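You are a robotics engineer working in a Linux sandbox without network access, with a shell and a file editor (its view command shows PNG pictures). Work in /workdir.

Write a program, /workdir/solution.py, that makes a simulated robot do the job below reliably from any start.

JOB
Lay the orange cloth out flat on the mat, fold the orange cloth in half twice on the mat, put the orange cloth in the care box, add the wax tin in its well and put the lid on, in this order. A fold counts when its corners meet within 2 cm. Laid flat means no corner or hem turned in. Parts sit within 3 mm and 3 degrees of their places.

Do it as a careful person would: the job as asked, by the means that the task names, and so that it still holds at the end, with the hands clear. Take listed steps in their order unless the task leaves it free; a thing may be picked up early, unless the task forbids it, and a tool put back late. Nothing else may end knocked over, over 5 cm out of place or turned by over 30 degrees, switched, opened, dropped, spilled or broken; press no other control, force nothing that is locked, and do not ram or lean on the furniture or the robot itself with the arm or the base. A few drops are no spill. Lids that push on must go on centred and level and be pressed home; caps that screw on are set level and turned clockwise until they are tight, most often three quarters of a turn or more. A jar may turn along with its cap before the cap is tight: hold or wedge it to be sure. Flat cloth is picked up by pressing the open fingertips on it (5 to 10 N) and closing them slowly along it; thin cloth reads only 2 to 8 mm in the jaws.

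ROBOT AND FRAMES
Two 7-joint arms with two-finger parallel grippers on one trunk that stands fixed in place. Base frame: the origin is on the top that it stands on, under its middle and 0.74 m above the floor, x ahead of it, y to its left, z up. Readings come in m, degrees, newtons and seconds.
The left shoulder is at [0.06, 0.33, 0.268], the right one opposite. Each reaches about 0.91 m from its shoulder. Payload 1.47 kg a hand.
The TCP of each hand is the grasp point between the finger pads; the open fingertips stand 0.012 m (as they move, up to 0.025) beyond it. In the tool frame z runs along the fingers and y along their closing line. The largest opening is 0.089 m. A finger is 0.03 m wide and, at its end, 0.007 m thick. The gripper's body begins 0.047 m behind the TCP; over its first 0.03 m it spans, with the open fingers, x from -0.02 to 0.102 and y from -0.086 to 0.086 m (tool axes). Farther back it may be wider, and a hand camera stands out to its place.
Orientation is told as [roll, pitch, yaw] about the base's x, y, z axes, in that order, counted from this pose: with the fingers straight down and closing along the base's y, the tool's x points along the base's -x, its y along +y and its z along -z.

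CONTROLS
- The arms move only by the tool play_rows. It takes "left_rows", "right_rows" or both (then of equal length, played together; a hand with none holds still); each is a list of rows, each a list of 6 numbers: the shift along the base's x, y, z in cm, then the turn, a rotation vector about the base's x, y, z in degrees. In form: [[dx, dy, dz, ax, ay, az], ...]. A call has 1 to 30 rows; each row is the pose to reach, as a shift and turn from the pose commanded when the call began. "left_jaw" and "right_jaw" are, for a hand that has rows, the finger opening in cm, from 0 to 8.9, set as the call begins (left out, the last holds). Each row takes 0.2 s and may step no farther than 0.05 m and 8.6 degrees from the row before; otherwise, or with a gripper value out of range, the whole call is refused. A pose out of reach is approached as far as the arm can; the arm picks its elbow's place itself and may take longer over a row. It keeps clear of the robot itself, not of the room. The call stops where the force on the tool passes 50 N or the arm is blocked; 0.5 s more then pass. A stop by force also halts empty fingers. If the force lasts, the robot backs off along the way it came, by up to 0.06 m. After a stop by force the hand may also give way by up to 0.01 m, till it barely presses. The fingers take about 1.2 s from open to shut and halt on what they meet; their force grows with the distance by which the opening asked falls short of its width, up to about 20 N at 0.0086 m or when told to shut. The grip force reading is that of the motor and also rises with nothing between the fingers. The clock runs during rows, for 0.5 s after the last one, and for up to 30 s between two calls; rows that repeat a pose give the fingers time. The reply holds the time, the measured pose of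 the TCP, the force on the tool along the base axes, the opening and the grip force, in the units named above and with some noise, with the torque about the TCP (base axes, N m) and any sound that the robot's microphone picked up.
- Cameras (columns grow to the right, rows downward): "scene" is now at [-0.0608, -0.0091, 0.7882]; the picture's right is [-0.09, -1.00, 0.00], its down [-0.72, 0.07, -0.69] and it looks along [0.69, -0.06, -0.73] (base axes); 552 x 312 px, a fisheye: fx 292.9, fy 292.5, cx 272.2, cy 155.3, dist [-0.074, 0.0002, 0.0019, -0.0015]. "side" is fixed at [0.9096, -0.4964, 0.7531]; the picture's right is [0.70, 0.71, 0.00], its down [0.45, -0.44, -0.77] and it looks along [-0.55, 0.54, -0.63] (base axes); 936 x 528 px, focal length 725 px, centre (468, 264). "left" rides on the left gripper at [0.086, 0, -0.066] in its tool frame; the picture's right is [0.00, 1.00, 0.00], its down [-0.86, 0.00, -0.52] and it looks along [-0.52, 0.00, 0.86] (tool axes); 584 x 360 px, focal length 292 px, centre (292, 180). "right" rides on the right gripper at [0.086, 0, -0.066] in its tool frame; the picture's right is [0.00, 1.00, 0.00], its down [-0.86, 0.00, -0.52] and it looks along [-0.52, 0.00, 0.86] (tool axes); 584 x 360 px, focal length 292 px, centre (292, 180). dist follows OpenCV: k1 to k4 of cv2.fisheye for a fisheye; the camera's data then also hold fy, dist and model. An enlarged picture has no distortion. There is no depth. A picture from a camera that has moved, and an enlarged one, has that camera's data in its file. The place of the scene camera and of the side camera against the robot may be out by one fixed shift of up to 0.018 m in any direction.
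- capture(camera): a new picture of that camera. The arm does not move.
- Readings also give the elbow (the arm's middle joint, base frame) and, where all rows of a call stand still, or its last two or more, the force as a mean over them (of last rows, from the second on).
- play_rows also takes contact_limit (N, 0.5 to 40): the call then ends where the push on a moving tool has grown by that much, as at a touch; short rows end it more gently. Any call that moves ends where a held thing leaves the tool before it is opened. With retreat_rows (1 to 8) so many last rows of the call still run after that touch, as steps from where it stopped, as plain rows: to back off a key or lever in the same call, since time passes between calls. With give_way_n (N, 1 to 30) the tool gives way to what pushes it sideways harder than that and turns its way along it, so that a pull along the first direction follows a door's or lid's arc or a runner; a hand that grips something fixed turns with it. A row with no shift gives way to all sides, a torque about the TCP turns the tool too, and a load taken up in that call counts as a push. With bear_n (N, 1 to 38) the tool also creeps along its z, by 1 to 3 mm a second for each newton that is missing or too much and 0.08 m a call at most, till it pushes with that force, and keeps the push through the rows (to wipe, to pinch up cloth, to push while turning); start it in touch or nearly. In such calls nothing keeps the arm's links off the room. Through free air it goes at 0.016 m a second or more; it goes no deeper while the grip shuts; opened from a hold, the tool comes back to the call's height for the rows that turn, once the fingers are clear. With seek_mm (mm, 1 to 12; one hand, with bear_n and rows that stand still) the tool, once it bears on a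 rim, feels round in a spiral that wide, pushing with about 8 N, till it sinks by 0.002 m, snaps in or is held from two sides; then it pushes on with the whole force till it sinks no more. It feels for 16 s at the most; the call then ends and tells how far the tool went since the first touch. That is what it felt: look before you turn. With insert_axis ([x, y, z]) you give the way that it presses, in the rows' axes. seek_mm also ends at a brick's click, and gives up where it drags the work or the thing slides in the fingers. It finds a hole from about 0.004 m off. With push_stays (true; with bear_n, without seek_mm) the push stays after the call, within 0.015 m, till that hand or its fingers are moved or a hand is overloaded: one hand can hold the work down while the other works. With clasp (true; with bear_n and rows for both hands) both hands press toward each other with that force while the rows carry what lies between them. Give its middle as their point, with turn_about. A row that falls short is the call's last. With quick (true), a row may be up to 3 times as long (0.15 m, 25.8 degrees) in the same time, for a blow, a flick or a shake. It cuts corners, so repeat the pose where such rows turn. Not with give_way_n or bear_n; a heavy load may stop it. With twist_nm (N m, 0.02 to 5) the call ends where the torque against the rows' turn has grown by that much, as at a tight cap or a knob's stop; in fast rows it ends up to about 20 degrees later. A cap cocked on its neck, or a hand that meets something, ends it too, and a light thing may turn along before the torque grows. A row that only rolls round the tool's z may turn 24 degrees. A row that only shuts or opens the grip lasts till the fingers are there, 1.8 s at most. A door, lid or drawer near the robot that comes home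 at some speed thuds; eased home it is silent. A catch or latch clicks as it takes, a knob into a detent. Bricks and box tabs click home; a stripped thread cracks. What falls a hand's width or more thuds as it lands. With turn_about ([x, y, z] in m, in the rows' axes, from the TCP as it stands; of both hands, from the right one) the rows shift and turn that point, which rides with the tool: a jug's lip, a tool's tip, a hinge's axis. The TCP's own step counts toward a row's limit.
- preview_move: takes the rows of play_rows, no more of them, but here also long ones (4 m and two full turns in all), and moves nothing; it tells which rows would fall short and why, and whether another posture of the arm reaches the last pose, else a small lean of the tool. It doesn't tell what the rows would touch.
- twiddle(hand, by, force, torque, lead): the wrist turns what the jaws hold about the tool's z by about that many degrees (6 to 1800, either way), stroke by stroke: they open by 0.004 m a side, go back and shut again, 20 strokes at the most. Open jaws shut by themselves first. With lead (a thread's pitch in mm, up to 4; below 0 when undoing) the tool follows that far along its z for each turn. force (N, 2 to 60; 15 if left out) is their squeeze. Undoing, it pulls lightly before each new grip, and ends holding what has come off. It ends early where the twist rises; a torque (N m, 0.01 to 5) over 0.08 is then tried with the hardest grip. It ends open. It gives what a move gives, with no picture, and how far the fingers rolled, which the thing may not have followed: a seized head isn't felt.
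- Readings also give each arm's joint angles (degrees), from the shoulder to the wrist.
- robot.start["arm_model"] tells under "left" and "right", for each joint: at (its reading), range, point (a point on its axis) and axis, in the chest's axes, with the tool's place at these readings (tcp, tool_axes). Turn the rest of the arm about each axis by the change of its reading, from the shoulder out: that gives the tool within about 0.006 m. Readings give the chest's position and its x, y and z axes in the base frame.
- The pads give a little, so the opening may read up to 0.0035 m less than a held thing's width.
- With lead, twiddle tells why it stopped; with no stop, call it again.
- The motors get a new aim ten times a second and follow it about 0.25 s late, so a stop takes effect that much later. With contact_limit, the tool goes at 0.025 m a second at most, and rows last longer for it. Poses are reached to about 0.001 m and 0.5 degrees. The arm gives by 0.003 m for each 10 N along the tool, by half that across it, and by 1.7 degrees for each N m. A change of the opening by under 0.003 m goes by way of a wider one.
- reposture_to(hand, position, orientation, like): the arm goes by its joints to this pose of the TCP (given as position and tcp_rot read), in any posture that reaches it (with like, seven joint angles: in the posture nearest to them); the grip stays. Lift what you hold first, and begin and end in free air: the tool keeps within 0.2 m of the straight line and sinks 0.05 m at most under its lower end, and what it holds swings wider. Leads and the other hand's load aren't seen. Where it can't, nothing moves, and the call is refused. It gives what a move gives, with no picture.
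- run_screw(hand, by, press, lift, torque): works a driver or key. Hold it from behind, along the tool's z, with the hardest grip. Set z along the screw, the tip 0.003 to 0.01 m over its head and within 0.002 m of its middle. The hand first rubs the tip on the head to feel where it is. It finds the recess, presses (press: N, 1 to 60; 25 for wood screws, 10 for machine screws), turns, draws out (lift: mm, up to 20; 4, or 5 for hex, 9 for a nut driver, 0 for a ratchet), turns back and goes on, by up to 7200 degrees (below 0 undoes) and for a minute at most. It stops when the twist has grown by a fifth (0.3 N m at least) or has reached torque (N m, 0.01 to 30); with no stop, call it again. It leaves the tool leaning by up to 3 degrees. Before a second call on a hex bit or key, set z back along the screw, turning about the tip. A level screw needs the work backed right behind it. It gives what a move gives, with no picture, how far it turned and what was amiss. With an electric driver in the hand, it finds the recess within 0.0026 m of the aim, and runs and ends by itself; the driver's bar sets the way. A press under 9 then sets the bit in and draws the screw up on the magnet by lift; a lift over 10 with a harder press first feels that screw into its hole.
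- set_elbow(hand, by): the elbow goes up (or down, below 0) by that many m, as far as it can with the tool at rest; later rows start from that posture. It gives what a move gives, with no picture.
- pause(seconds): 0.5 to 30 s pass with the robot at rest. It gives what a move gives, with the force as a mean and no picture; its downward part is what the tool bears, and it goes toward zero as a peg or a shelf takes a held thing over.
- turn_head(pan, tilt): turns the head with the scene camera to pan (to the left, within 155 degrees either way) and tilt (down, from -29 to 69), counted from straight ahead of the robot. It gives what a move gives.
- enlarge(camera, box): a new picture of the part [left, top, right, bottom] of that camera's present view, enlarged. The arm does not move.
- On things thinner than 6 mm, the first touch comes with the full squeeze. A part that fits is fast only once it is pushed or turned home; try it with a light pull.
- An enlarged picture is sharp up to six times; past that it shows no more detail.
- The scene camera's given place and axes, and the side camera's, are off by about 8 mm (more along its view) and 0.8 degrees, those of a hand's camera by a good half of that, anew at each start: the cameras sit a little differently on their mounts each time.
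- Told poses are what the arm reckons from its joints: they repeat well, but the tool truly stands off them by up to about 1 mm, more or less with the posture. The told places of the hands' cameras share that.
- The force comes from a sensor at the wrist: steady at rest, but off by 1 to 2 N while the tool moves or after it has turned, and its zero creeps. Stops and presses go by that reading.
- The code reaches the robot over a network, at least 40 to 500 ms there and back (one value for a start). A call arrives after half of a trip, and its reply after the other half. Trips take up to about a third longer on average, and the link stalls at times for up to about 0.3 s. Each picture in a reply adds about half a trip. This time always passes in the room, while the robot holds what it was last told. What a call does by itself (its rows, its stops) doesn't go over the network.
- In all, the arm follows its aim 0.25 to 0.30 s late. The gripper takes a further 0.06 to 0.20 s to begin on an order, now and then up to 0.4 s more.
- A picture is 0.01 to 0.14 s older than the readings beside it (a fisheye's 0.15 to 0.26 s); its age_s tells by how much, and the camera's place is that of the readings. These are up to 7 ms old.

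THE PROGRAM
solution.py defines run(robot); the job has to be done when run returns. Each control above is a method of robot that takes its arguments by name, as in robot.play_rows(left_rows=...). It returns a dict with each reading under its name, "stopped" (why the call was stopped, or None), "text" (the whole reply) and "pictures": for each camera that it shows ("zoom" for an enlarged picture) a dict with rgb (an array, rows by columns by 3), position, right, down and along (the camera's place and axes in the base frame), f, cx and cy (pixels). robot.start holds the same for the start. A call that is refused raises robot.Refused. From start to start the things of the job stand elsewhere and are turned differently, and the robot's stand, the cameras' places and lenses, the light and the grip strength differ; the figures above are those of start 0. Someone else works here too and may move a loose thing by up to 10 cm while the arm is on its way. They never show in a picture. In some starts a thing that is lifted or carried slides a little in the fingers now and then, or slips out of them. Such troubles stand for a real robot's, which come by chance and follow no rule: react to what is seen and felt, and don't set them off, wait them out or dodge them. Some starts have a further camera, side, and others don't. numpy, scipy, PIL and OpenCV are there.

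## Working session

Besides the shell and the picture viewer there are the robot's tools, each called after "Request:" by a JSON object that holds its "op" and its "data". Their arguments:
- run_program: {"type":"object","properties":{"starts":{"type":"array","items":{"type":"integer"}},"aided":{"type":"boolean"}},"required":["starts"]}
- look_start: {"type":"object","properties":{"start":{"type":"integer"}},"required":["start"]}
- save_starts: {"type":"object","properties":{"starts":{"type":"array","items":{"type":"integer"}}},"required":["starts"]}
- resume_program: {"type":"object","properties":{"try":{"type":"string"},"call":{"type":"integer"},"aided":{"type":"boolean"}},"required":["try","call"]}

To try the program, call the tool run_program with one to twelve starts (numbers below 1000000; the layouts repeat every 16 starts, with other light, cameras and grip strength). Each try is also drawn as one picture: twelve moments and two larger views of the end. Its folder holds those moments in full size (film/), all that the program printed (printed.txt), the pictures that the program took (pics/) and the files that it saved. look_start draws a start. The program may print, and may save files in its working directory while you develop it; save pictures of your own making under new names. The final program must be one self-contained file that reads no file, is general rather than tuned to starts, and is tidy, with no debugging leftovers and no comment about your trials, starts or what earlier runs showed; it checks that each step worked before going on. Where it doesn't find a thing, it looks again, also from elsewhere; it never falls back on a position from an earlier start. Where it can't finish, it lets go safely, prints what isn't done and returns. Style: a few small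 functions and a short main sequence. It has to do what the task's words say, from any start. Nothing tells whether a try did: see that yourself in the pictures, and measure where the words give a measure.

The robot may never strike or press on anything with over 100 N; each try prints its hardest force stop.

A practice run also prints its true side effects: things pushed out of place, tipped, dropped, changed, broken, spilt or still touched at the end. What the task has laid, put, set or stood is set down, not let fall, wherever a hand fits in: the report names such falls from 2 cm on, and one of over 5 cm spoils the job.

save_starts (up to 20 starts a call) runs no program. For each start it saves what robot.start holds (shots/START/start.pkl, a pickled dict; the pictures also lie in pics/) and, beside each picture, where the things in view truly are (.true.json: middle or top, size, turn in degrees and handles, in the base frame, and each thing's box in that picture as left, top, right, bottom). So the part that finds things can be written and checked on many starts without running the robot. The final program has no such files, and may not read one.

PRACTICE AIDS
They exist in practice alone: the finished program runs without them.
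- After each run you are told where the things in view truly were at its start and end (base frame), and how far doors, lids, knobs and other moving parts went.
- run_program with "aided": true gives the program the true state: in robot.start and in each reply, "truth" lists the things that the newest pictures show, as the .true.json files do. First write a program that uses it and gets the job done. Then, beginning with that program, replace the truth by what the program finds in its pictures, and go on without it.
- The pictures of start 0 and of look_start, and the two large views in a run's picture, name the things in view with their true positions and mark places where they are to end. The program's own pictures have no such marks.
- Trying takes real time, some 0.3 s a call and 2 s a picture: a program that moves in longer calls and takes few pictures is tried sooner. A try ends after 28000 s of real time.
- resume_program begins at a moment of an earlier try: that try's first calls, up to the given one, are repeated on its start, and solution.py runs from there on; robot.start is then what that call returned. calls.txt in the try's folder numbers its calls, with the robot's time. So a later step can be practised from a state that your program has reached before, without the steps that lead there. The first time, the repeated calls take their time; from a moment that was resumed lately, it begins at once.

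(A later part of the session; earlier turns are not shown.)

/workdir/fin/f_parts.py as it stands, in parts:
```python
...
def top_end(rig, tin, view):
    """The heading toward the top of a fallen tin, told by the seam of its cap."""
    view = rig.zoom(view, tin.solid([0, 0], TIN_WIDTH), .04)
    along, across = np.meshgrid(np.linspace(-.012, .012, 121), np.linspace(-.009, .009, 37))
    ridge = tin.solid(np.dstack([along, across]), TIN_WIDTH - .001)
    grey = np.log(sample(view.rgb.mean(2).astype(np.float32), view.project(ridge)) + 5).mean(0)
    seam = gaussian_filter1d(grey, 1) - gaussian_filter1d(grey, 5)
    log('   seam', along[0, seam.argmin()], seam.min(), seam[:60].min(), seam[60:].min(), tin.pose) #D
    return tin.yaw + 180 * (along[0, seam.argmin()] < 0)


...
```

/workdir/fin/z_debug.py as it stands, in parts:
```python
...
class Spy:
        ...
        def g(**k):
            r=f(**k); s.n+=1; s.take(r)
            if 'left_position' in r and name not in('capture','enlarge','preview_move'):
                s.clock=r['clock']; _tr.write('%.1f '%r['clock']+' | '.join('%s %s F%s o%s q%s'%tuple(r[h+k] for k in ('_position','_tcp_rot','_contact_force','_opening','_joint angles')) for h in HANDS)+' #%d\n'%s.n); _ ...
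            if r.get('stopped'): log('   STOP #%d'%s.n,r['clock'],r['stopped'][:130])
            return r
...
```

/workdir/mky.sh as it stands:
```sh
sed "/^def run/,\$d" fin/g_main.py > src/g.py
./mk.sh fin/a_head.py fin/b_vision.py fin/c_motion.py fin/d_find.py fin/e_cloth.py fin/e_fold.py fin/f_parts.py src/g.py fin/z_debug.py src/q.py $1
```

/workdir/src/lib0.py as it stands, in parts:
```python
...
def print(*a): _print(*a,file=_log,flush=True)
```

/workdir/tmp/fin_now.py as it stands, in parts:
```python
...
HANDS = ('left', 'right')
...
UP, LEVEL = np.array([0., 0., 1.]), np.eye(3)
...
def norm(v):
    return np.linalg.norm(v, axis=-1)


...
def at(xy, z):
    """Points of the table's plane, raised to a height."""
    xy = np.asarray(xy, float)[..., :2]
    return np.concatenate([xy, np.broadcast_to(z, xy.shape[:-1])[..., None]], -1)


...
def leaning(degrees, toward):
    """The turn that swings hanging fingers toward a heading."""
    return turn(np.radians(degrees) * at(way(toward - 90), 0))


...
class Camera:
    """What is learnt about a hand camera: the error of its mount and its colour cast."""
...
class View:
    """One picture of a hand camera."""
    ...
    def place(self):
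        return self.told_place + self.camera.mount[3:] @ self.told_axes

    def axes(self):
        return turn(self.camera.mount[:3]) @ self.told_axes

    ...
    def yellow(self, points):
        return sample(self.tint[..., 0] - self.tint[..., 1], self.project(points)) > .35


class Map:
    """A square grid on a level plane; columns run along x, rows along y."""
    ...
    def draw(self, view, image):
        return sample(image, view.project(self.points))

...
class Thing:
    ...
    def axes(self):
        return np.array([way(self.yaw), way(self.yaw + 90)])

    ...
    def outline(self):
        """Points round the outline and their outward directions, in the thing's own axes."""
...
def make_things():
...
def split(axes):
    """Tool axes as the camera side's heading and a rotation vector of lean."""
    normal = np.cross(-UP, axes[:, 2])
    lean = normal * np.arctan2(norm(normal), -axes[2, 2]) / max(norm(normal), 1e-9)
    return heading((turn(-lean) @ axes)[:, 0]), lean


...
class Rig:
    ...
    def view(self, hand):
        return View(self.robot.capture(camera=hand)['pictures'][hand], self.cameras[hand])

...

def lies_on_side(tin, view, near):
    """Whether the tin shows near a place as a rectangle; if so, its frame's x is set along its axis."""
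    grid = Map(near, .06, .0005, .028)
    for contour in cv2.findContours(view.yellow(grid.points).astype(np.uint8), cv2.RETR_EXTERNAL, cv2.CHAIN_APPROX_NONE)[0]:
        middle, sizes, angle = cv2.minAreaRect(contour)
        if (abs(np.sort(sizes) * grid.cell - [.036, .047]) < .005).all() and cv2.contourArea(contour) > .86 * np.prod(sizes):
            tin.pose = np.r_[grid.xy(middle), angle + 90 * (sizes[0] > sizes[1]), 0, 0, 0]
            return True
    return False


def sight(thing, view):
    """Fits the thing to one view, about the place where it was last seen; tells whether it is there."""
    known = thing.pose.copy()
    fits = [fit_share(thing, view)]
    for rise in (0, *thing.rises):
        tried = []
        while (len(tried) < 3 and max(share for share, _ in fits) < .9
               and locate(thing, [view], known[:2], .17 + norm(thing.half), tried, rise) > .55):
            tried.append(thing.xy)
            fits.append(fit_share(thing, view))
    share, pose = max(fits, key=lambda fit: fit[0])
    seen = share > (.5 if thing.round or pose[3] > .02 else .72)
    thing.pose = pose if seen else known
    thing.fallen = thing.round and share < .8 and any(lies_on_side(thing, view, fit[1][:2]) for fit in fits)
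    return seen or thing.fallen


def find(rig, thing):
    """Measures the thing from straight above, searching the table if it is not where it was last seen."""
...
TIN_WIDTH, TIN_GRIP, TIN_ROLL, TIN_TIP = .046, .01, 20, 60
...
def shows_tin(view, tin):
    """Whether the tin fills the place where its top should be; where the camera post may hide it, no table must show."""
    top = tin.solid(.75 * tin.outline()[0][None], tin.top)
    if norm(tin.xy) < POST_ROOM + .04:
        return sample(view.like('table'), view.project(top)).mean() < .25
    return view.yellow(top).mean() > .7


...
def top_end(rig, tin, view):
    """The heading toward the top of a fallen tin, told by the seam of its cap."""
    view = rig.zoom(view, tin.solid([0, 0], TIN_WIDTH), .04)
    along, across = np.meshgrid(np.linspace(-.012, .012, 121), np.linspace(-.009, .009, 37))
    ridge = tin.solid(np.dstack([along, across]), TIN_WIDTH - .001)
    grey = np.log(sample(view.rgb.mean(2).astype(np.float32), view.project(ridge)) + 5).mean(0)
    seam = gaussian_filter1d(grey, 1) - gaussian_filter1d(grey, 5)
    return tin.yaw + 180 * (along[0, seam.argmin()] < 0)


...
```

View /workdir/tmp/m.png

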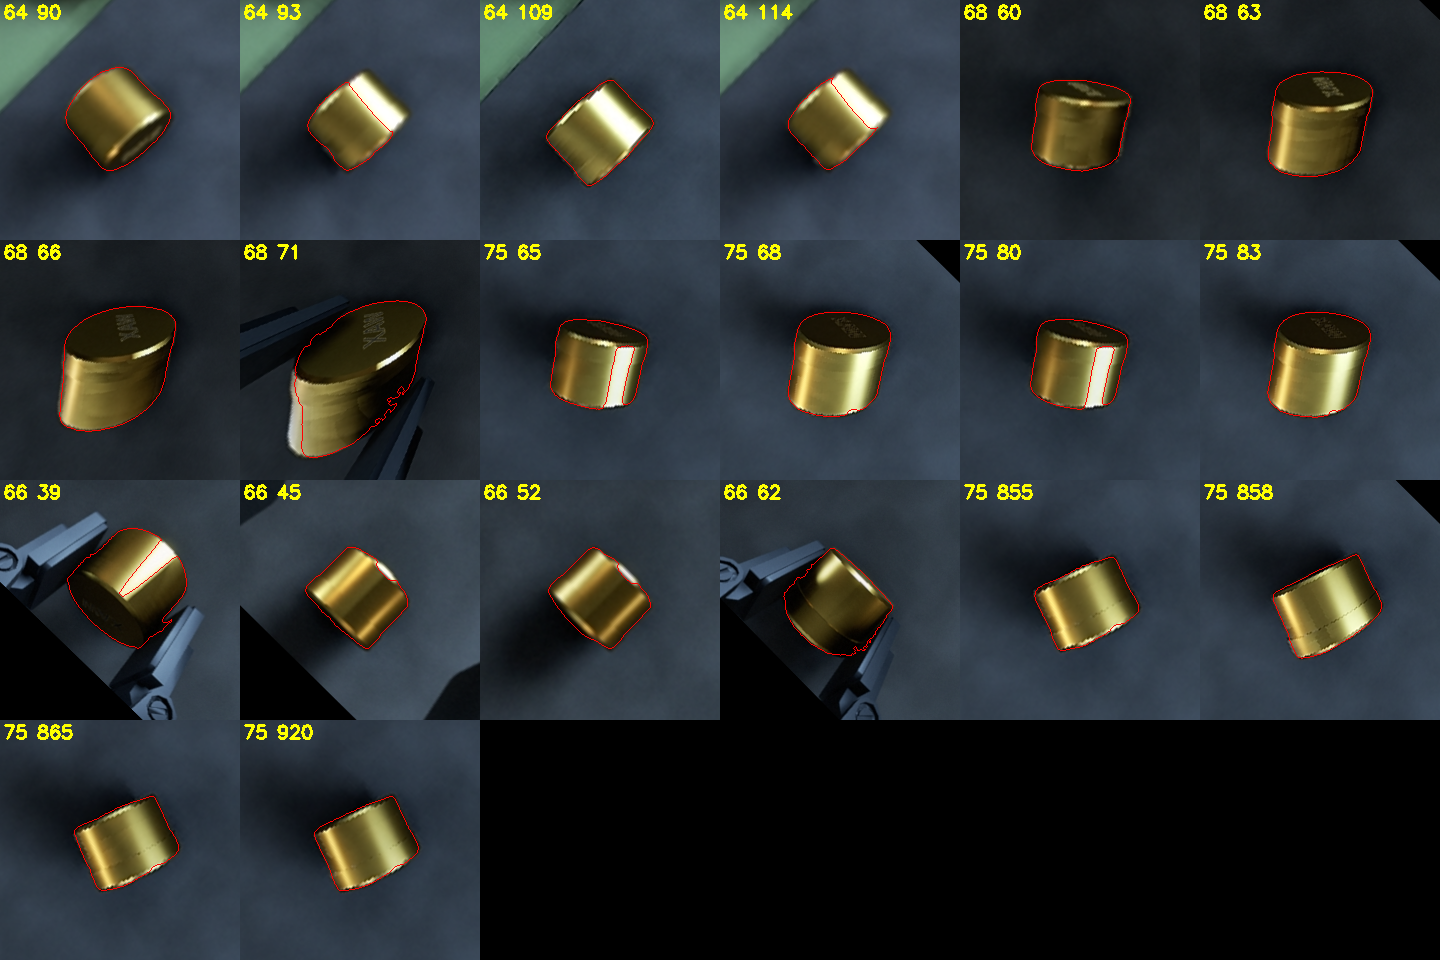

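```bash
cd /workdir && python3 - <<'E'
import re
p='fin/d_find.py'; s=open(p).read()
a=s.index('def lies_on_side'); b=s.index('def sight(')
s=s[:a]+'''def lies_on_side(tin, view, near):
    """Whether the shiny shape near a place is the tin on its side; if so, the tin's x is set along its axis."""
    grid, camera = Map(near, .06, .0005, .028), view.place()
    shiny = view.yellow(grid.points) | (grid.draw(view, view.rgb).min(2) > 190)
    contours = cv2.findContours(shiny.astype(np.uint8), cv2.RETR_EXTERNAL, cv2.CHAIN_APPROX_NONE)[0]
    if not contours:
        return False
    shown = cv2.convexHull(grid.xy(max(contours, key=cv2.contourArea)).astype(np.float32))
    rims = np.concatenate([at(tin.outline()[0], end * tin.top / 2) for end in (-1, 1)])

    def match(axes):
        """The overlap of the shape with the tin's silhouette, and the tin's place for that."""
        xy, solid = np.array(near), rims @ axes.T
        for _ in range(3):
            rays = at(xy, .003 - solid[:, 2].min()) + solid - camera
            hull = cv2.convexHull((camera + rays * (.028 - camera[2]) / rays[:, 2:])[:, :2].astype(np.float32))
            xy += (shown.min(0) + shown.max(0) - hull.min(0) - hull.max(0))[0] / 2
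        common = cv2.intersectConvexConvex(1000 * hull, 1000 * shown)[0] / 1e6
        return common / (cv2.contourArea(hull) + cv2.contourArea(shown) - common), xy

    overlap, xy, yaw = max(((*match(leaning(90, yaw)), yaw) for yaw in range(0, 180, 2)), key=lambda fit: fit[0])
    log('   side', '%.3f %.3f' % (overlap, match(LEVEL)[0]), xy, yaw) #D
    fallen = overlap > max(.88, match(LEVEL)[0] + .02)
    if fallen:
        tin.pose = np.r_[xy, yaw, 0, 0, 0]
    return fallen


'''+s[b:]
open(p,'w').write(s)
p='fin/f_parts.py'; s=open(p).read()
s=s.replace("np.linspace(-.012, .012, 121), np.linspace(-.009, .009, 37))","np.linspace(-.01, .01, 101), np.linspace(-.012, .012, 49))")
s=s.replace("tin.solid(np.dstack([along, across]), TIN_WIDTH - .001)","tin.solid(np.dstack([along, across]), TIN_WIDTH / 2 + np.sqrt(TIN_WIDTH ** 2 / 4 - across ** 2))")
s=s.replace("seam[:60].min(), seam[60:].min()","seam[:50].min(), seam[50:].min()").replace("view.yellow(top).mean() > .7","view.yellow(top).mean() > .6")
open(p,'w').write(s)
E
./mkf.sh; (cat fin/a_head.py fin/b_vision.py fin/c_motion.py fin/d_find.py; echo 'def log(*a):
    if "side" in a[0]: print(*a,end=" ")') > tmp/fin_now.py; python3 tside.py | cut -c1-250
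cat > tfp.py <<'E'
import glob,json,cv2,numpy as np,re,os,time
exec(open('tmp/fin_now.py').read())
def load(p,cam):
    j=json.load(open(p[:-4]+'.json')); j['rgb']=cv2.imread(p)[...,::-1].copy(); return View(j,cam)
for run,xy,t1 in (('081_start64',(.056,-.077),440),('081_start68',(.053,-.109),9999),('083_start73',(.153,-.107),36),('083_start70',(.246,.36),32),('083_start66',(.237,.33),32),('083_start75',(.112,-.176),36),('081_start71',(.094,.063),400)):
    cams={h:Camera(h) for h in HANDS}; k=0
    for p in sorted(glob.glob('runs/%s/pics/*_[lr]*t.png'%run),key=lambda p:int(p.split('/')[-1].split('_')[0])):
        n,h=p.split('/')[-1][:-4].split('_'); n=int(n); pos=np.array(json.load(open(p[:-4]+'.json'))['position'])
        if n==0 or n>t1 or k>=4: continue
        if n<20: load(p,cams[h])
        if not .16<pos[2]<.35 or norm(pos[:2]-xy)>.2: continue
        v=load(p,cams[h]); t=make_things()[3]; t0=time.time(); print(run,n,lies_on_side(t,v,np.array(xy)),'%.2f s'%(time.time()-t0)); k+=1
E
python3 tfp.py
```

```text
unused ['run']
1479 solution.py
2
03:15:25
   side 0.918 0.857 [ 0.29602496 -0.0266173 ] 46 083_start64 90 left [0.07 0.05 0.31] [44.8 44.9] rect 0.87 fit 0.70 sight True True [ 2.96e-01 -2.70e-02  4.60e+01]
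   side 0.904 0.821 [ 0.29607547 -0.02585722] 46 083_start64 93 left [ 0.   -0.    0.31] [31.3 37.1] rect 0.90 fit 0.47 sight True True [ 2.96e-01 -2.60e-02  4.60e+01]
   side 0.915 0.803 [ 0.29691843 -0.02021729] 46 083_start64 109 right [ 0.05 -0.05  0.3 ] [37.1 46.3] rect 0.93 fit 0.43 sight True True [ 2.97e-01 -2.00e-02  4.60e+01]
   side 0.911 0.814 [ 0.29639134 -0.02620558] 46 083_start64 114 left [0.   0.01 0.31] [34.7 36.6] rect 0.85 fit 0.32 sight True True [ 2.96e-01 -2.60e-02  4.60e+01]
   side 0.930 0.853 [0.26115811 0.12368681] 98 083_start68 60 left [ 0.07 -0.06  0.31] [45.8 46.6] rect 0.87 fit 0.60 sight True True [ 0.261  0.124 98.   ]
   side 0.951 0.857 [0.26151648 0.12124397] 96 083_start68 63 left [ 0.08 -0.07  0.2 ] [48.3 55. ] rect 0.84 fit 0.47 sight True True [ 0.262  0.121 96.   ]
   side 0.949 0.846 [0.26201307 0.12074169] 94 083_start68 66 left [ 0.08 -0.07  0.14] [54.8 64.5] rect 0.80 fit 0.17 sight True True [ 0.262  0.121 94.   ]
   side 0.886 0.788 [0.26617708 0.12095767] 90 083_start68 71 left [ 0.08 -0.07  0.1 ] [54.3 91.3] rect 0.69 fit 0.15 sight True True [ 0.266  0.121 90.   ]
   side 0.928 0.833 [0.26456346 0.12272935] 98 083_start75 65 left [ 0.06 -0.06  0.3 ] [44.3 45.6] rect 0.75 fit 0.70 sight True True [ 0.265  0.123 98.   ]
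   side 0.935 0.855 [0.26504109 0.12139154] 98 083_start75 68 left [ 0.07 -0.08  0.2 ] [47.4 53.4] rect 0.85 fit 0.40 sight True True [ 0.265  0.121 98.   ]
   side 0.931 0.834 [0.26457568 0.12275728] 98 083_start75 80 left [ 0.06 -0.06  0.3 ] [44.4 45.8] rect 0.75 fit 0.65 sight True True [ 0.265  0.123 98.   ]
   side 0.931 0.857 [0.26473803 0.12173638] 96 083_start75 83 left [ 0.06 -0.08  0.2 ] [47.4 53.5] rect 0.85 fit 0.42 sight True True [ 0.265  0.122 96.   ]
   side 0.757 0.763 [0.36355447 0.01876709] 134    side 0.758 0.765 [0.36372628 0.01850229] 134 083_start66 39 left [-0.02  0.01  0.16] [52.7 53.7] rect 0.74 fit 0.13 sight False False [ 0.361  0.024 -0.053]
   side 0.923 0.825 [0.35905628 0.02289512] 134 083_start66 45 left [-0.02  0.02  0.24] [37.8 43.8] rect 0.90 fit 0.45 sight True True [3.59e-01 2.30e-02 1.34e+02]
   side 0.897 0.836 [0.3607091  0.02271311] 134 083_start66 52 left [-0.   0.   0.3] [37.8 44.2] rect 0.90 fit 0.47 sight True True [3.61e-01 2.30e-02 1.34e+02]
   side 0.935 0.855 [0.36102525 0.02370332] 134 083_start66 62 left [ 0.02 -0.02  0.13] [43.9 49.4] rect 0.85 fit 0.23 sight True True [3.61e-01 2.40e-02 1.34e+02]
   side 0.916 0.771 [0.26431821 0.11985556] 68 081_start75 855 left [ 0.07 -0.06  0.3 ] [36.6 46.1] rect 0.91 fit 0.52 sight True True [ 0.264  0.12  68.   ]
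   side 0.901 0.764 [0.26521458 0.12047779] 62 081_start75 858 left [ 0.07 -0.07  0.2 ] [38.5 50.1] rect 0.91 fit 0.35 sight True True [ 0.265  0.12  62.   ]
   side 0.916 0.771 [0.26409425 0.11973947] 68 081_start75 865 left [ 0.07 -0.06  0.3 ] [36.9 46.3] rect 0.91 fit 0.48 sight True True [ 0.264  0.12  68.   ]
   side 0.913 0.772 [0.26413254 0.12018536] 66 081_start75 920 left [ 0.06 -0.06  0.3 ] [36.9 46.1] rect 0.91 fit 0.47 sight True True [ 0.264  0.12  66.   ]
   side 0.803 0.769 [ 0.05275438 -0.07743551] 106 081_start64 391 False 0.02 s
   side 0.861 0.867 [ 0.05197302 -0.07005583] 94 081_start64 395 False 0.02 s
   side 0.820 0.787 [ 0.05274281 -0.07690501] 104 081_start64 409 False 0.02 s
   side 0.853 0.860 [ 0.05197849 -0.07029123] 94 081_start64 414 False 0.02 s
   side 0.722 0.621 [ 0.09869868 -0.10548596] 176 081_start68 1466 False 0.02 s
   side 0.666 0.567 [ 0.09968579 -0.10155452] 172 081_start68 1469 False 0.02 s
   side 0.843 0.968 [ 0.05333855 -0.11422033] 14 081_start68 1481 False 0.02 s
   side 0.808 0.972 [ 0.05349128 -0.11353879] 80 081_start68 1484 False 0.02 s
   side 0.717 0.643 [ 0.15448982 -0.10735838] 86 083_start73 29 False 0.02 s
   side 0.825 0.854 [0.24659958 0.36029661] 38 083_start70 26 False 0.02 s
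   side 0.852 0.929 [0.24550761 0.33025788] 28 083_start66 24 False 0.02 s
   side 0.866 0.928 [ 0.11274307 -0.1779485 ] 92 083_start75 32 False 0.02 s
   side 0.877 0.932 [0.09051128 0.06197533] 86 081_start71 233 False 0.02 s
   side 0.881 0.938 [0.09181173 0.05967468] 86 081_start71 237 False 0.02 s
```

```bash
cd /workdir && sed -i 's/overlap > max(.88, match(LEVEL)\[0\] + .02)/overlap > max(.87, match(LEVEL)[0] + .03)/' fin/d_find.py && ./mky.sh src/x9.py && python3 - <<'E'
import cv2,glob,json,numpy as np
exec(open('tmp/fin_now.py').read())
def load(p,cam):
    j=json.load(open(p[:-4]+'.json')); j['rgb']=cv2.imread(p)[...,::-1].copy(); return View(j,cam)
for s,mid in ((68,(.3,.17)),(75,(.3,.17)),(74,(.3,.17)),(70,(.45,.06)),(64,(.42,.06)),(66,(.42,.06))):
    tiles=[]; cam=Camera('left')
    for p in sorted(glob.glob('runs/081_start%d/pics/*_left.png'%s),key=lambda p:int(p.split('/')[-1].split('_')[0])):
        n=int(p.split('/')[-1].split('_')[0]); pos=np.array(json.load(open(p[:-4]+'.json'))['position'])
        if n<22 or abs(pos[2]-.54)>.004: continue
        v=load(p,cam); g=Map(np.array(mid),.3,.004,.005); im=np.ascontiguousarray(g.draw(v,v.rgb)[::-1,::-1].transpose(1,0,2)[...,::-1]); im=cv2.convertScaleAbs(im,alpha=1.3)
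        cv2.putText(im,'%d'%n,(2,14),0,.5,(0,255,255),1); tiles.append(im)
    print(s,len(tiles))
    while len(tiles)%12: tiles.append(0*tiles[0])
    cv2.imwrite('tmp/s%d.png'%s,np.vstack([np.hstack(tiles[k:k+12]) for k in range(0,len(tiles),12)]))
cv2.imwrite('tmp/m.png',np.vstack([cv2.imread('tmp/s%d.png'%s) for s in (68,75)]))
cv2.imwrite('tmp/m2.png',np.vstack([cv2.imread('tmp/s%d.png'%s) for s in (74,70,64,66)]))
E
```

```text
03:15:57
68 84
75 43
74 32
70 25
64 19
66 28
```

Request:
{"op": "run_program", "data": {"starts": [64,68,75,72,74], "aided": true}}

```text
start 64: the program ran to its end; ended at 169 s after 103 calls; force stops 0; side effects: none; picture: runs/084_start64/film.png
truly, at the start (base frame, m): orange cloth middle [0.223, -0.203, 0.02], its own corners [[0.155, -0.285, 0.001], [0.232, -0.215, 0.001], [0.22, -0.117, 0.001], [0.168, -0.154, 0.034]], 22% lying open; mat top [0.403, 0.064, 0.003], turned 45.0 degrees; care box top [0.681, 0.245, 0.005], turned 45.0 degrees; wax tin middle [0.056, -0.077, 0.016], turned 25.0 degrees; box lid middle [0.394, 0.484, 0.02], turned -58.0 degrees; oil flask middle [0.57, 0.312, 0.018], turned 45.0 degrees; care box middle [0.66, 0.266, 0.028], turned 45.0 degrees
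truly, at the end (base frame, m): orange cloth middle [0.223, -0.203, 0.02], its own corners [[0.155, -0.285, 0.001], [0.232, -0.215, 0.001], [0.22, -0.117, 0.001], [0.168, -0.154, 0.034]], 22% lying open; mat top [0.403, 0.064, 0.003], turned 45.0 degrees; care box top [0.68, 0.244, 0.005], turned 46.0 degrees; wax tin middle [0.638, 0.379, 0.021], turned -13.0 degrees; box lid middle [0.394, 0.484, 0.02], turned -58.0 degrees; oil flask middle [0.565, 0.308, 0.018], turned 46.0 degrees; care box middle [0.659, 0.265, 0.028], turned 46.0 degrees

start 68: the program ran to its end; ended at 166 s after 92 calls; force stops 0; side effects: none; picture: runs/084_start68/film.png
truly, at the start (base frame, m): orange cloth middle [0.379, -0.179, 0.02], its own corners [[0.411, -0.291, 0.001], [0.414, -0.195, 0.004], [0.278, -0.149, 0.001], [0.458, -0.134, 0.001]], 28% lying open; mat top [0.29, 0.18, 0.003], turned 90.0 degrees; care box top [0.359, 0.505, 0.005], turned 90.0 degrees; wax tin middle [0.108, -0.1, 0.016], turned 55.0 degrees; box lid middle [-0.012, 0.545, 0.02], turned 16.0 degrees; care box middle [0.329, 0.505, 0.028], turned 90.0 degrees; oil flask middle [0.233, 0.474, 0.018], turned 90.0 degrees
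truly, at the end (base frame, m): orange cloth middle [0.379, -0.179, 0.02], its own corners [[0.411, -0.291, 0.001], [0.414, -0.195, 0.004], [0.278, -0.149, 0.001], [0.458, -0.134, 0.001]], 28% lying open; mat top [0.29, 0.18, 0.003], turned 90.0 degrees; care box top [0.359, 0.505, 0.005], turned 90.0 degrees; wax tin middle [0.233, 0.571, 0.021], turned 100.0 degrees; box lid middle [-0.012, 0.545, 0.02], turned 16.0 degrees; oil flask middle [0.233, 0.474, 0.018], turned 90.0 degrees; care box middle [0.329, 0.505, 0.028], turned 90.0 degrees

start 75: the program ran to its end; ended at 217 s after 121 calls; force stops 0; side effects: none; picture: runs/084_start75/film.png
truly, at the start (base frame, m): orange cloth middle [0.333, -0.186, 0.026], its own corners [[0.374, -0.289, 0.002], [0.373, -0.183, 0.004], [0.231, -0.134, 0.001], [0.391, -0.199, 0.042]], 17% lying open; mat top [0.29, 0.18, 0.003], turned 90.0 degrees; care box top [0.359, 0.505, 0.005], turned 90.0 degrees; wax tin middle [0.112, -0.176, 0.016], turned -125.0 degrees; box lid middle [0.016, 0.607, 0.02], turned -122.0 degrees; care box middle [0.329, 0.505, 0.028], turned 90.0 degrees; oil flask middle [0.233, 0.474, 0.018], turned 90.0 degrees
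truly, at the end (base frame, m): orange cloth middle [0.333, -0.186, 0.025], its own corners [[0.374, -0.289, 0.002], [0.373, -0.183, 0.004], [0.231, -0.134, 0.001], [0.389, -0.195, 0.045]], 18% lying open; mat top [0.29, 0.18, 0.003], turned 90.0 degrees; care box top [0.359, 0.505, 0.005], turned 90.0 degrees; wax tin middle [0.235, 0.571, 0.021], turned -106.0 degrees; box lid middle [0.016, 0.607, 0.02], turned -122.0 degrees; oil flask middle [0.233, 0.471, 0.018], turned 90.0 degrees; care box middle [0.329, 0.505, 0.028], turned 90.0 degrees
Beginning the step again, because the wax tin did not stay in the hand.

start 72: the program ran to its end; ended at 168 s after 89 calls; force stops 0; side effects: none; picture: runs/084_start72/film.png
truly, at the start (base frame, m): orange cloth middle [0.259, -0.222, 0.023], its own corners [[0.194, -0.311, 0.001], [0.282, -0.239, 0.002], [0.234, -0.137, 0.001], [0.287, -0.286, 0.032]], 20% lying open; mat top [0.403, 0.064, 0.003], turned 45.0 degrees; care box top [0.681, 0.245, 0.005], turned 45.0 degrees; wax tin middle [0.297, 0.349, 0.016], turned 73.0 degrees; box lid middle [0.469, 0.557, 0.02], turned -18.0 degrees; care box middle [0.66, 0.266, 0.028], turned 45.0 degrees; oil flask middle [0.57, 0.312, 0.018], turned 45.0 degrees
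truly, at the end (base frame, m): orange cloth middle [0.259, -0.222, 0.023], its own corners [[0.194, -0.311, 0.001], [0.282, -0.239, 0.002], [0.234, -0.137, 0.001], [0.287, -0.286, 0.032]], 20% lying open; mat top [0.403, 0.064, 0.003], turned 45.0 degrees; care box top [0.68, 0.244, 0.005], turned 45.0 degrees; wax tin middle [0.635, 0.381, 0.021], turned 31.0 degrees; box lid middle [0.469, 0.557, 0.02], turned -18.0 degrees; oil flask middle [0.566, 0.309, 0.018], turned 46.0 degrees; care box middle [0.659, 0.265, 0.028], turned 45.0 degrees

start 74: the program ran to its end; ended at 175 s after 93 calls; force stops 0; side effects: none; picture: runs/084_start74/film.png
truly, at the start (base frame, m): orange cloth middle [0.314, -0.096, 0.02], its own corners [[0.33, -0.219, 0.001], [0.349, -0.124, 0.001], [0.231, -0.045, 0.001], [0.348, -0.014, 0.004]], 23% lying open; mat top [0.29, 0.18, 0.003], turned 90.0 degrees; care box top [0.359, 0.505, 0.005], turned 90.0 degrees; wax tin middle [0.139, -0.157, 0.016], turned -67.0 degrees; box lid middle [0.009, 0.579, 0.02], turned -139.0 degrees; care box middle [0.329, 0.505, 0.028], turned 90.0 degrees; oil flask middle [0.233, 0.474, 0.018], turned 90.0 degrees
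truly, at the end (base frame, m): orange cloth middle [0.314, -0.096, 0.02], its own corners [[0.33, -0.219, 0.001], [0.349, -0.124, 0.001], [0.231, -0.045, 0.001], [0.348, -0.014, 0.004]], 23% lying open; mat top [0.29, 0.18, 0.003], turned 90.0 degrees; care box top [0.359, 0.505, 0.005], turned 90.0 degrees; wax tin middle [0.232, 0.574, 0.021], turned -24.0 degrees; box lid middle [0.009, 0.579, 0.02], turned -139.0 degrees; oil flask middle [0.232, 0.471, 0.018], turned 90.0 degrees; care box middle [0.329, 0.505, 0.028], turned 90.0 degrees
```

```bash
cd /workdir; for d in runs/084_*; do echo == $d; cut -c1-150 $d/log.txt | grep -E "TIPPED|seam|TROUBLE|DONE|FAILED|side|true" | sed "s/'size': \[0.046, 0.046, 0.032\], //; s/'foot_top.*//"; done
```

```text
== runs/084_start64
   side 0.542 0.503 [ 0.0522 -0.08  ] 22
   side 0.535 0.497 [ 0.0523 -0.0801] 158
      true {'centre': [0.053, -0.076, 0.016], 'yaw': 24.0, 'tilt': 0, 
      true {'centre': [0.304, -0.009, 0.025], 'yaw': -21.0, 'tilt': 16, 
TIPPED, top toward 228.78412344124922
      true {'centre': [0.307, -0.008, 0.019], 'yaw': -22.0, 'tilt': 0, 
DONE tip_over 104.2
      true {'centre': [0.307, -0.008, 0.019], 'yaw': -22.0, 'tilt': 0, 
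      true {'centre': [0.636, 0.377, 0.091], 'yaw': -15.0, 'tilt': 20, 
      true {'centre': [0.636, 0.377, 0.029], 'yaw': -15.0, 'tilt': 20, 
      true {'centre': [0.64, 0.379, 0.021], 'yaw': -13.0, 'tilt': 0, 
      true {'centre': [0.638, 0.379, 0.021], 'yaw': -13.0, 'tilt': 0, 
DONE persist 167.9
== runs/084_start68
   side 0.871 0.936 [ 0.1095 -0.0986] 72
   side 0.867 0.943 [ 0.1076 -0.1006] 174
      true {'centre': [0.108, -0.1, 0.016], 'yaw': 55.0, 'tilt': 0, 
      true {'centre': [0.105, -0.084, 0.034], 'yaw': 47.0, 'tilt': 42, 
TIPPED, top toward 280.53644601027133
      true {'centre': [0.265, 0.122, 0.026], 'yaw': 10.0, 'tilt': 88, 
DONE tip_over 80.7
   side 0.927 0.852 [0.2642 0.1244] 96
   seam -0.0058 -0.016352177 -0.016352177 -0.001789093 [ 0.2642  0.1244 96.      0.003   0.      0.    ]
      true {'centre': [0.265, 0.122, 0.025], 'yaw': 10.0, 'tilt': 88, 
      true {'centre': [0.265, 0.124, 0.044], 'yaw': 42.0, 'tilt': 28, 
      true {'centre': [0.263, 0.133, 0.019], 'yaw': 53.0, 'tilt': 0, 
      true {'centre': [0.235, 0.567, 0.092], 'yaw': 97.0, 'tilt': 20, 
      true {'centre': [0.233, 0.566, 0.032], 'yaw': 97.0, 'tilt': 20, 
      true {'centre': [0.233, 0.57, 0.021], 'yaw': 100.0, 'tilt': 0, 
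      true {'centre': [0.233, 0.571, 0.021], 'yaw': 100.0, 'tilt': 0, 
DONE persist 165.5
== runs/084_start72
   side 0.824 0.884 [0.2966 0.3511] 0
   side 0.820 0.879 [0.2962 0.3511] 0
   side 0.875 0.893 [0.2982 0.3409] 32
   side 0.875 0.893 [0.2982 0.3409] 32
      true {'centre': [0.298, 0.349, 0.016], 'yaw': 73.0, 'tilt': 0, 
      true {'centre': [0.364, 0.021, 0.043], 'yaw': -18.0, 'tilt': 75, 
TIPPED, top toward 38.6206594122188
      true {'centre': [0.37, 0.022, 0.026], 'yaw': -44.0, 'tilt': 88, 
DONE tip_over 79.6
   side 0.928 0.811 [0.3709 0.0235] 38
   seam 0.0054 -0.016234398 -0.0023036003 -0.016234398 [ 0.3709  0.0235 38.      0.003   0.      0.    ]
      true {'centre': [0.37, 0.023, 0.025], 'yaw': -44.0, 'tilt': 88, 
      true {'centre': [0.363, 0.021, 0.042], 'yaw': 23.0, 'tilt': 29, 
      true {'centre': [0.357, 0.014, 0.019], 'yaw': 26.0, 'tilt': 0, 
      true {'centre': [0.635, 0.377, 0.091], 'yaw': 27.0, 'tilt': 20, 
      true {'centre': [0.635, 0.377, 0.03], 'yaw': 26.0, 'tilt': 20, 
      true {'centre': [0.636, 0.381, 0.021], 'yaw': 31.0, 'tilt': 0, 
      true {'centre': [0.635, 0.381, 0.021], 'yaw': 31.0, 'tilt': 0, 
DONE persist 166.8
== runs/084_start74
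      true {'centre': [0.142, -0.159, 0.016], 'yaw': -68.0, 'tilt': 0, 
      true {'centre': [0.263, 0.124, 0.039], 'yaw': -39.0, 'tilt': 73, 
TIPPED, top toward 245.584933988241
      true {'centre': [0.261, 0.119, 0.026], 'yaw': -26.0, 'tilt': 88, 
DONE tip_over 83.2
   side 0.934 0.787 [0.2599 0.1189] 68
   seam -0.0056 -0.026100159 -0.026100159 -0.0027079582 [ 0.2599  0.1189 68.      0.003   0.      0.    ]
      true {'centre': [0.26, 0.119, 0.025], 'yaw': -26.0, 'tilt': 88, 
      true {'centre': [0.265, 0.125, 0.041], 'yaw': -65.0, 'tilt': 29, 
      true {'centre': [0.269, 0.134, 0.019], 'yaw': -69.0, 'tilt': 0, 
      true {'centre': [0.234, 0.565, 0.091], 'yaw': -24.0, 'tilt': 20, 
      true {'centre': [0.233, 0.565, 0.032], 'yaw': -25.0, 'tilt': 20, 
      true {'centre': [0.232, 0.574, 0.021], 'yaw': -24.0, 'tilt': 0, 
      true {'centre': [0.232, 0.574, 0.021], 'yaw': -24.0, 'tilt': 0, 
DONE persist 173.8
== runs/084_start75
   side 0.870 0.925 [ 0.1147 -0.1735] 36
   side 0.870 0.925 [ 0.1147 -0.1737] 38
      true {'centre': [0.115, -0.176, 0.016], 'yaw': -124.0, 'tilt': 0, 
      true {'centre': [0.266, 0.125, 0.046], 'yaw': -159.0, 'tilt': 81, 
TIPPED, top toward 282.10868476583397
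      true {'centre': [0.265, 0.124, 0.026], 'yaw': -166.0, 'tilt': 88, 
DONE tip_over 81.7
   side 0.928 0.835 [0.2642 0.1248] 98
   seam -0.006 -0.010819435 -0.010819435 -0.0010399818 [ 0.2642  0.1248 98.      0.003   0.      0.    ]
      true {'centre': [0.263, 0.124, 0.025], 'yaw': -168.0, 'tilt': 88, 
      true {'centre': [0.263, 0.125, 0.043], 'yaw': -133.0, 'tilt': 28, 
      true {'centre': [0.261, 0.135, 0.019], 'yaw': -129.0, 'tilt': 0, 
      true {'centre': [0.329, 0.341, 0.019], 'yaw': -93.0, 'tilt': 0, 
TROUBLE put_tin 144.7 the wax tin did not stay in the hand
      true {'centre': [0.329, 0.341, 0.019], 'yaw': -93.0, 'tilt': 0, 
      true {'centre': [0.233, 0.565, 0.09], 'yaw': -96.0, 'tilt': 20, 
      true {'centre': [0.233, 0.566, 0.032], 'yaw': -101.0, 'tilt': 20, 
      true {'centre': [0.235, 0.571, 0.021], 'yaw': -106.0, 'tilt': 0, 
      true {'centre': [0.235, 0.571, 0.021], 'yaw': -106.0, 'tilt': 0, 
DONE persist 216.2
```

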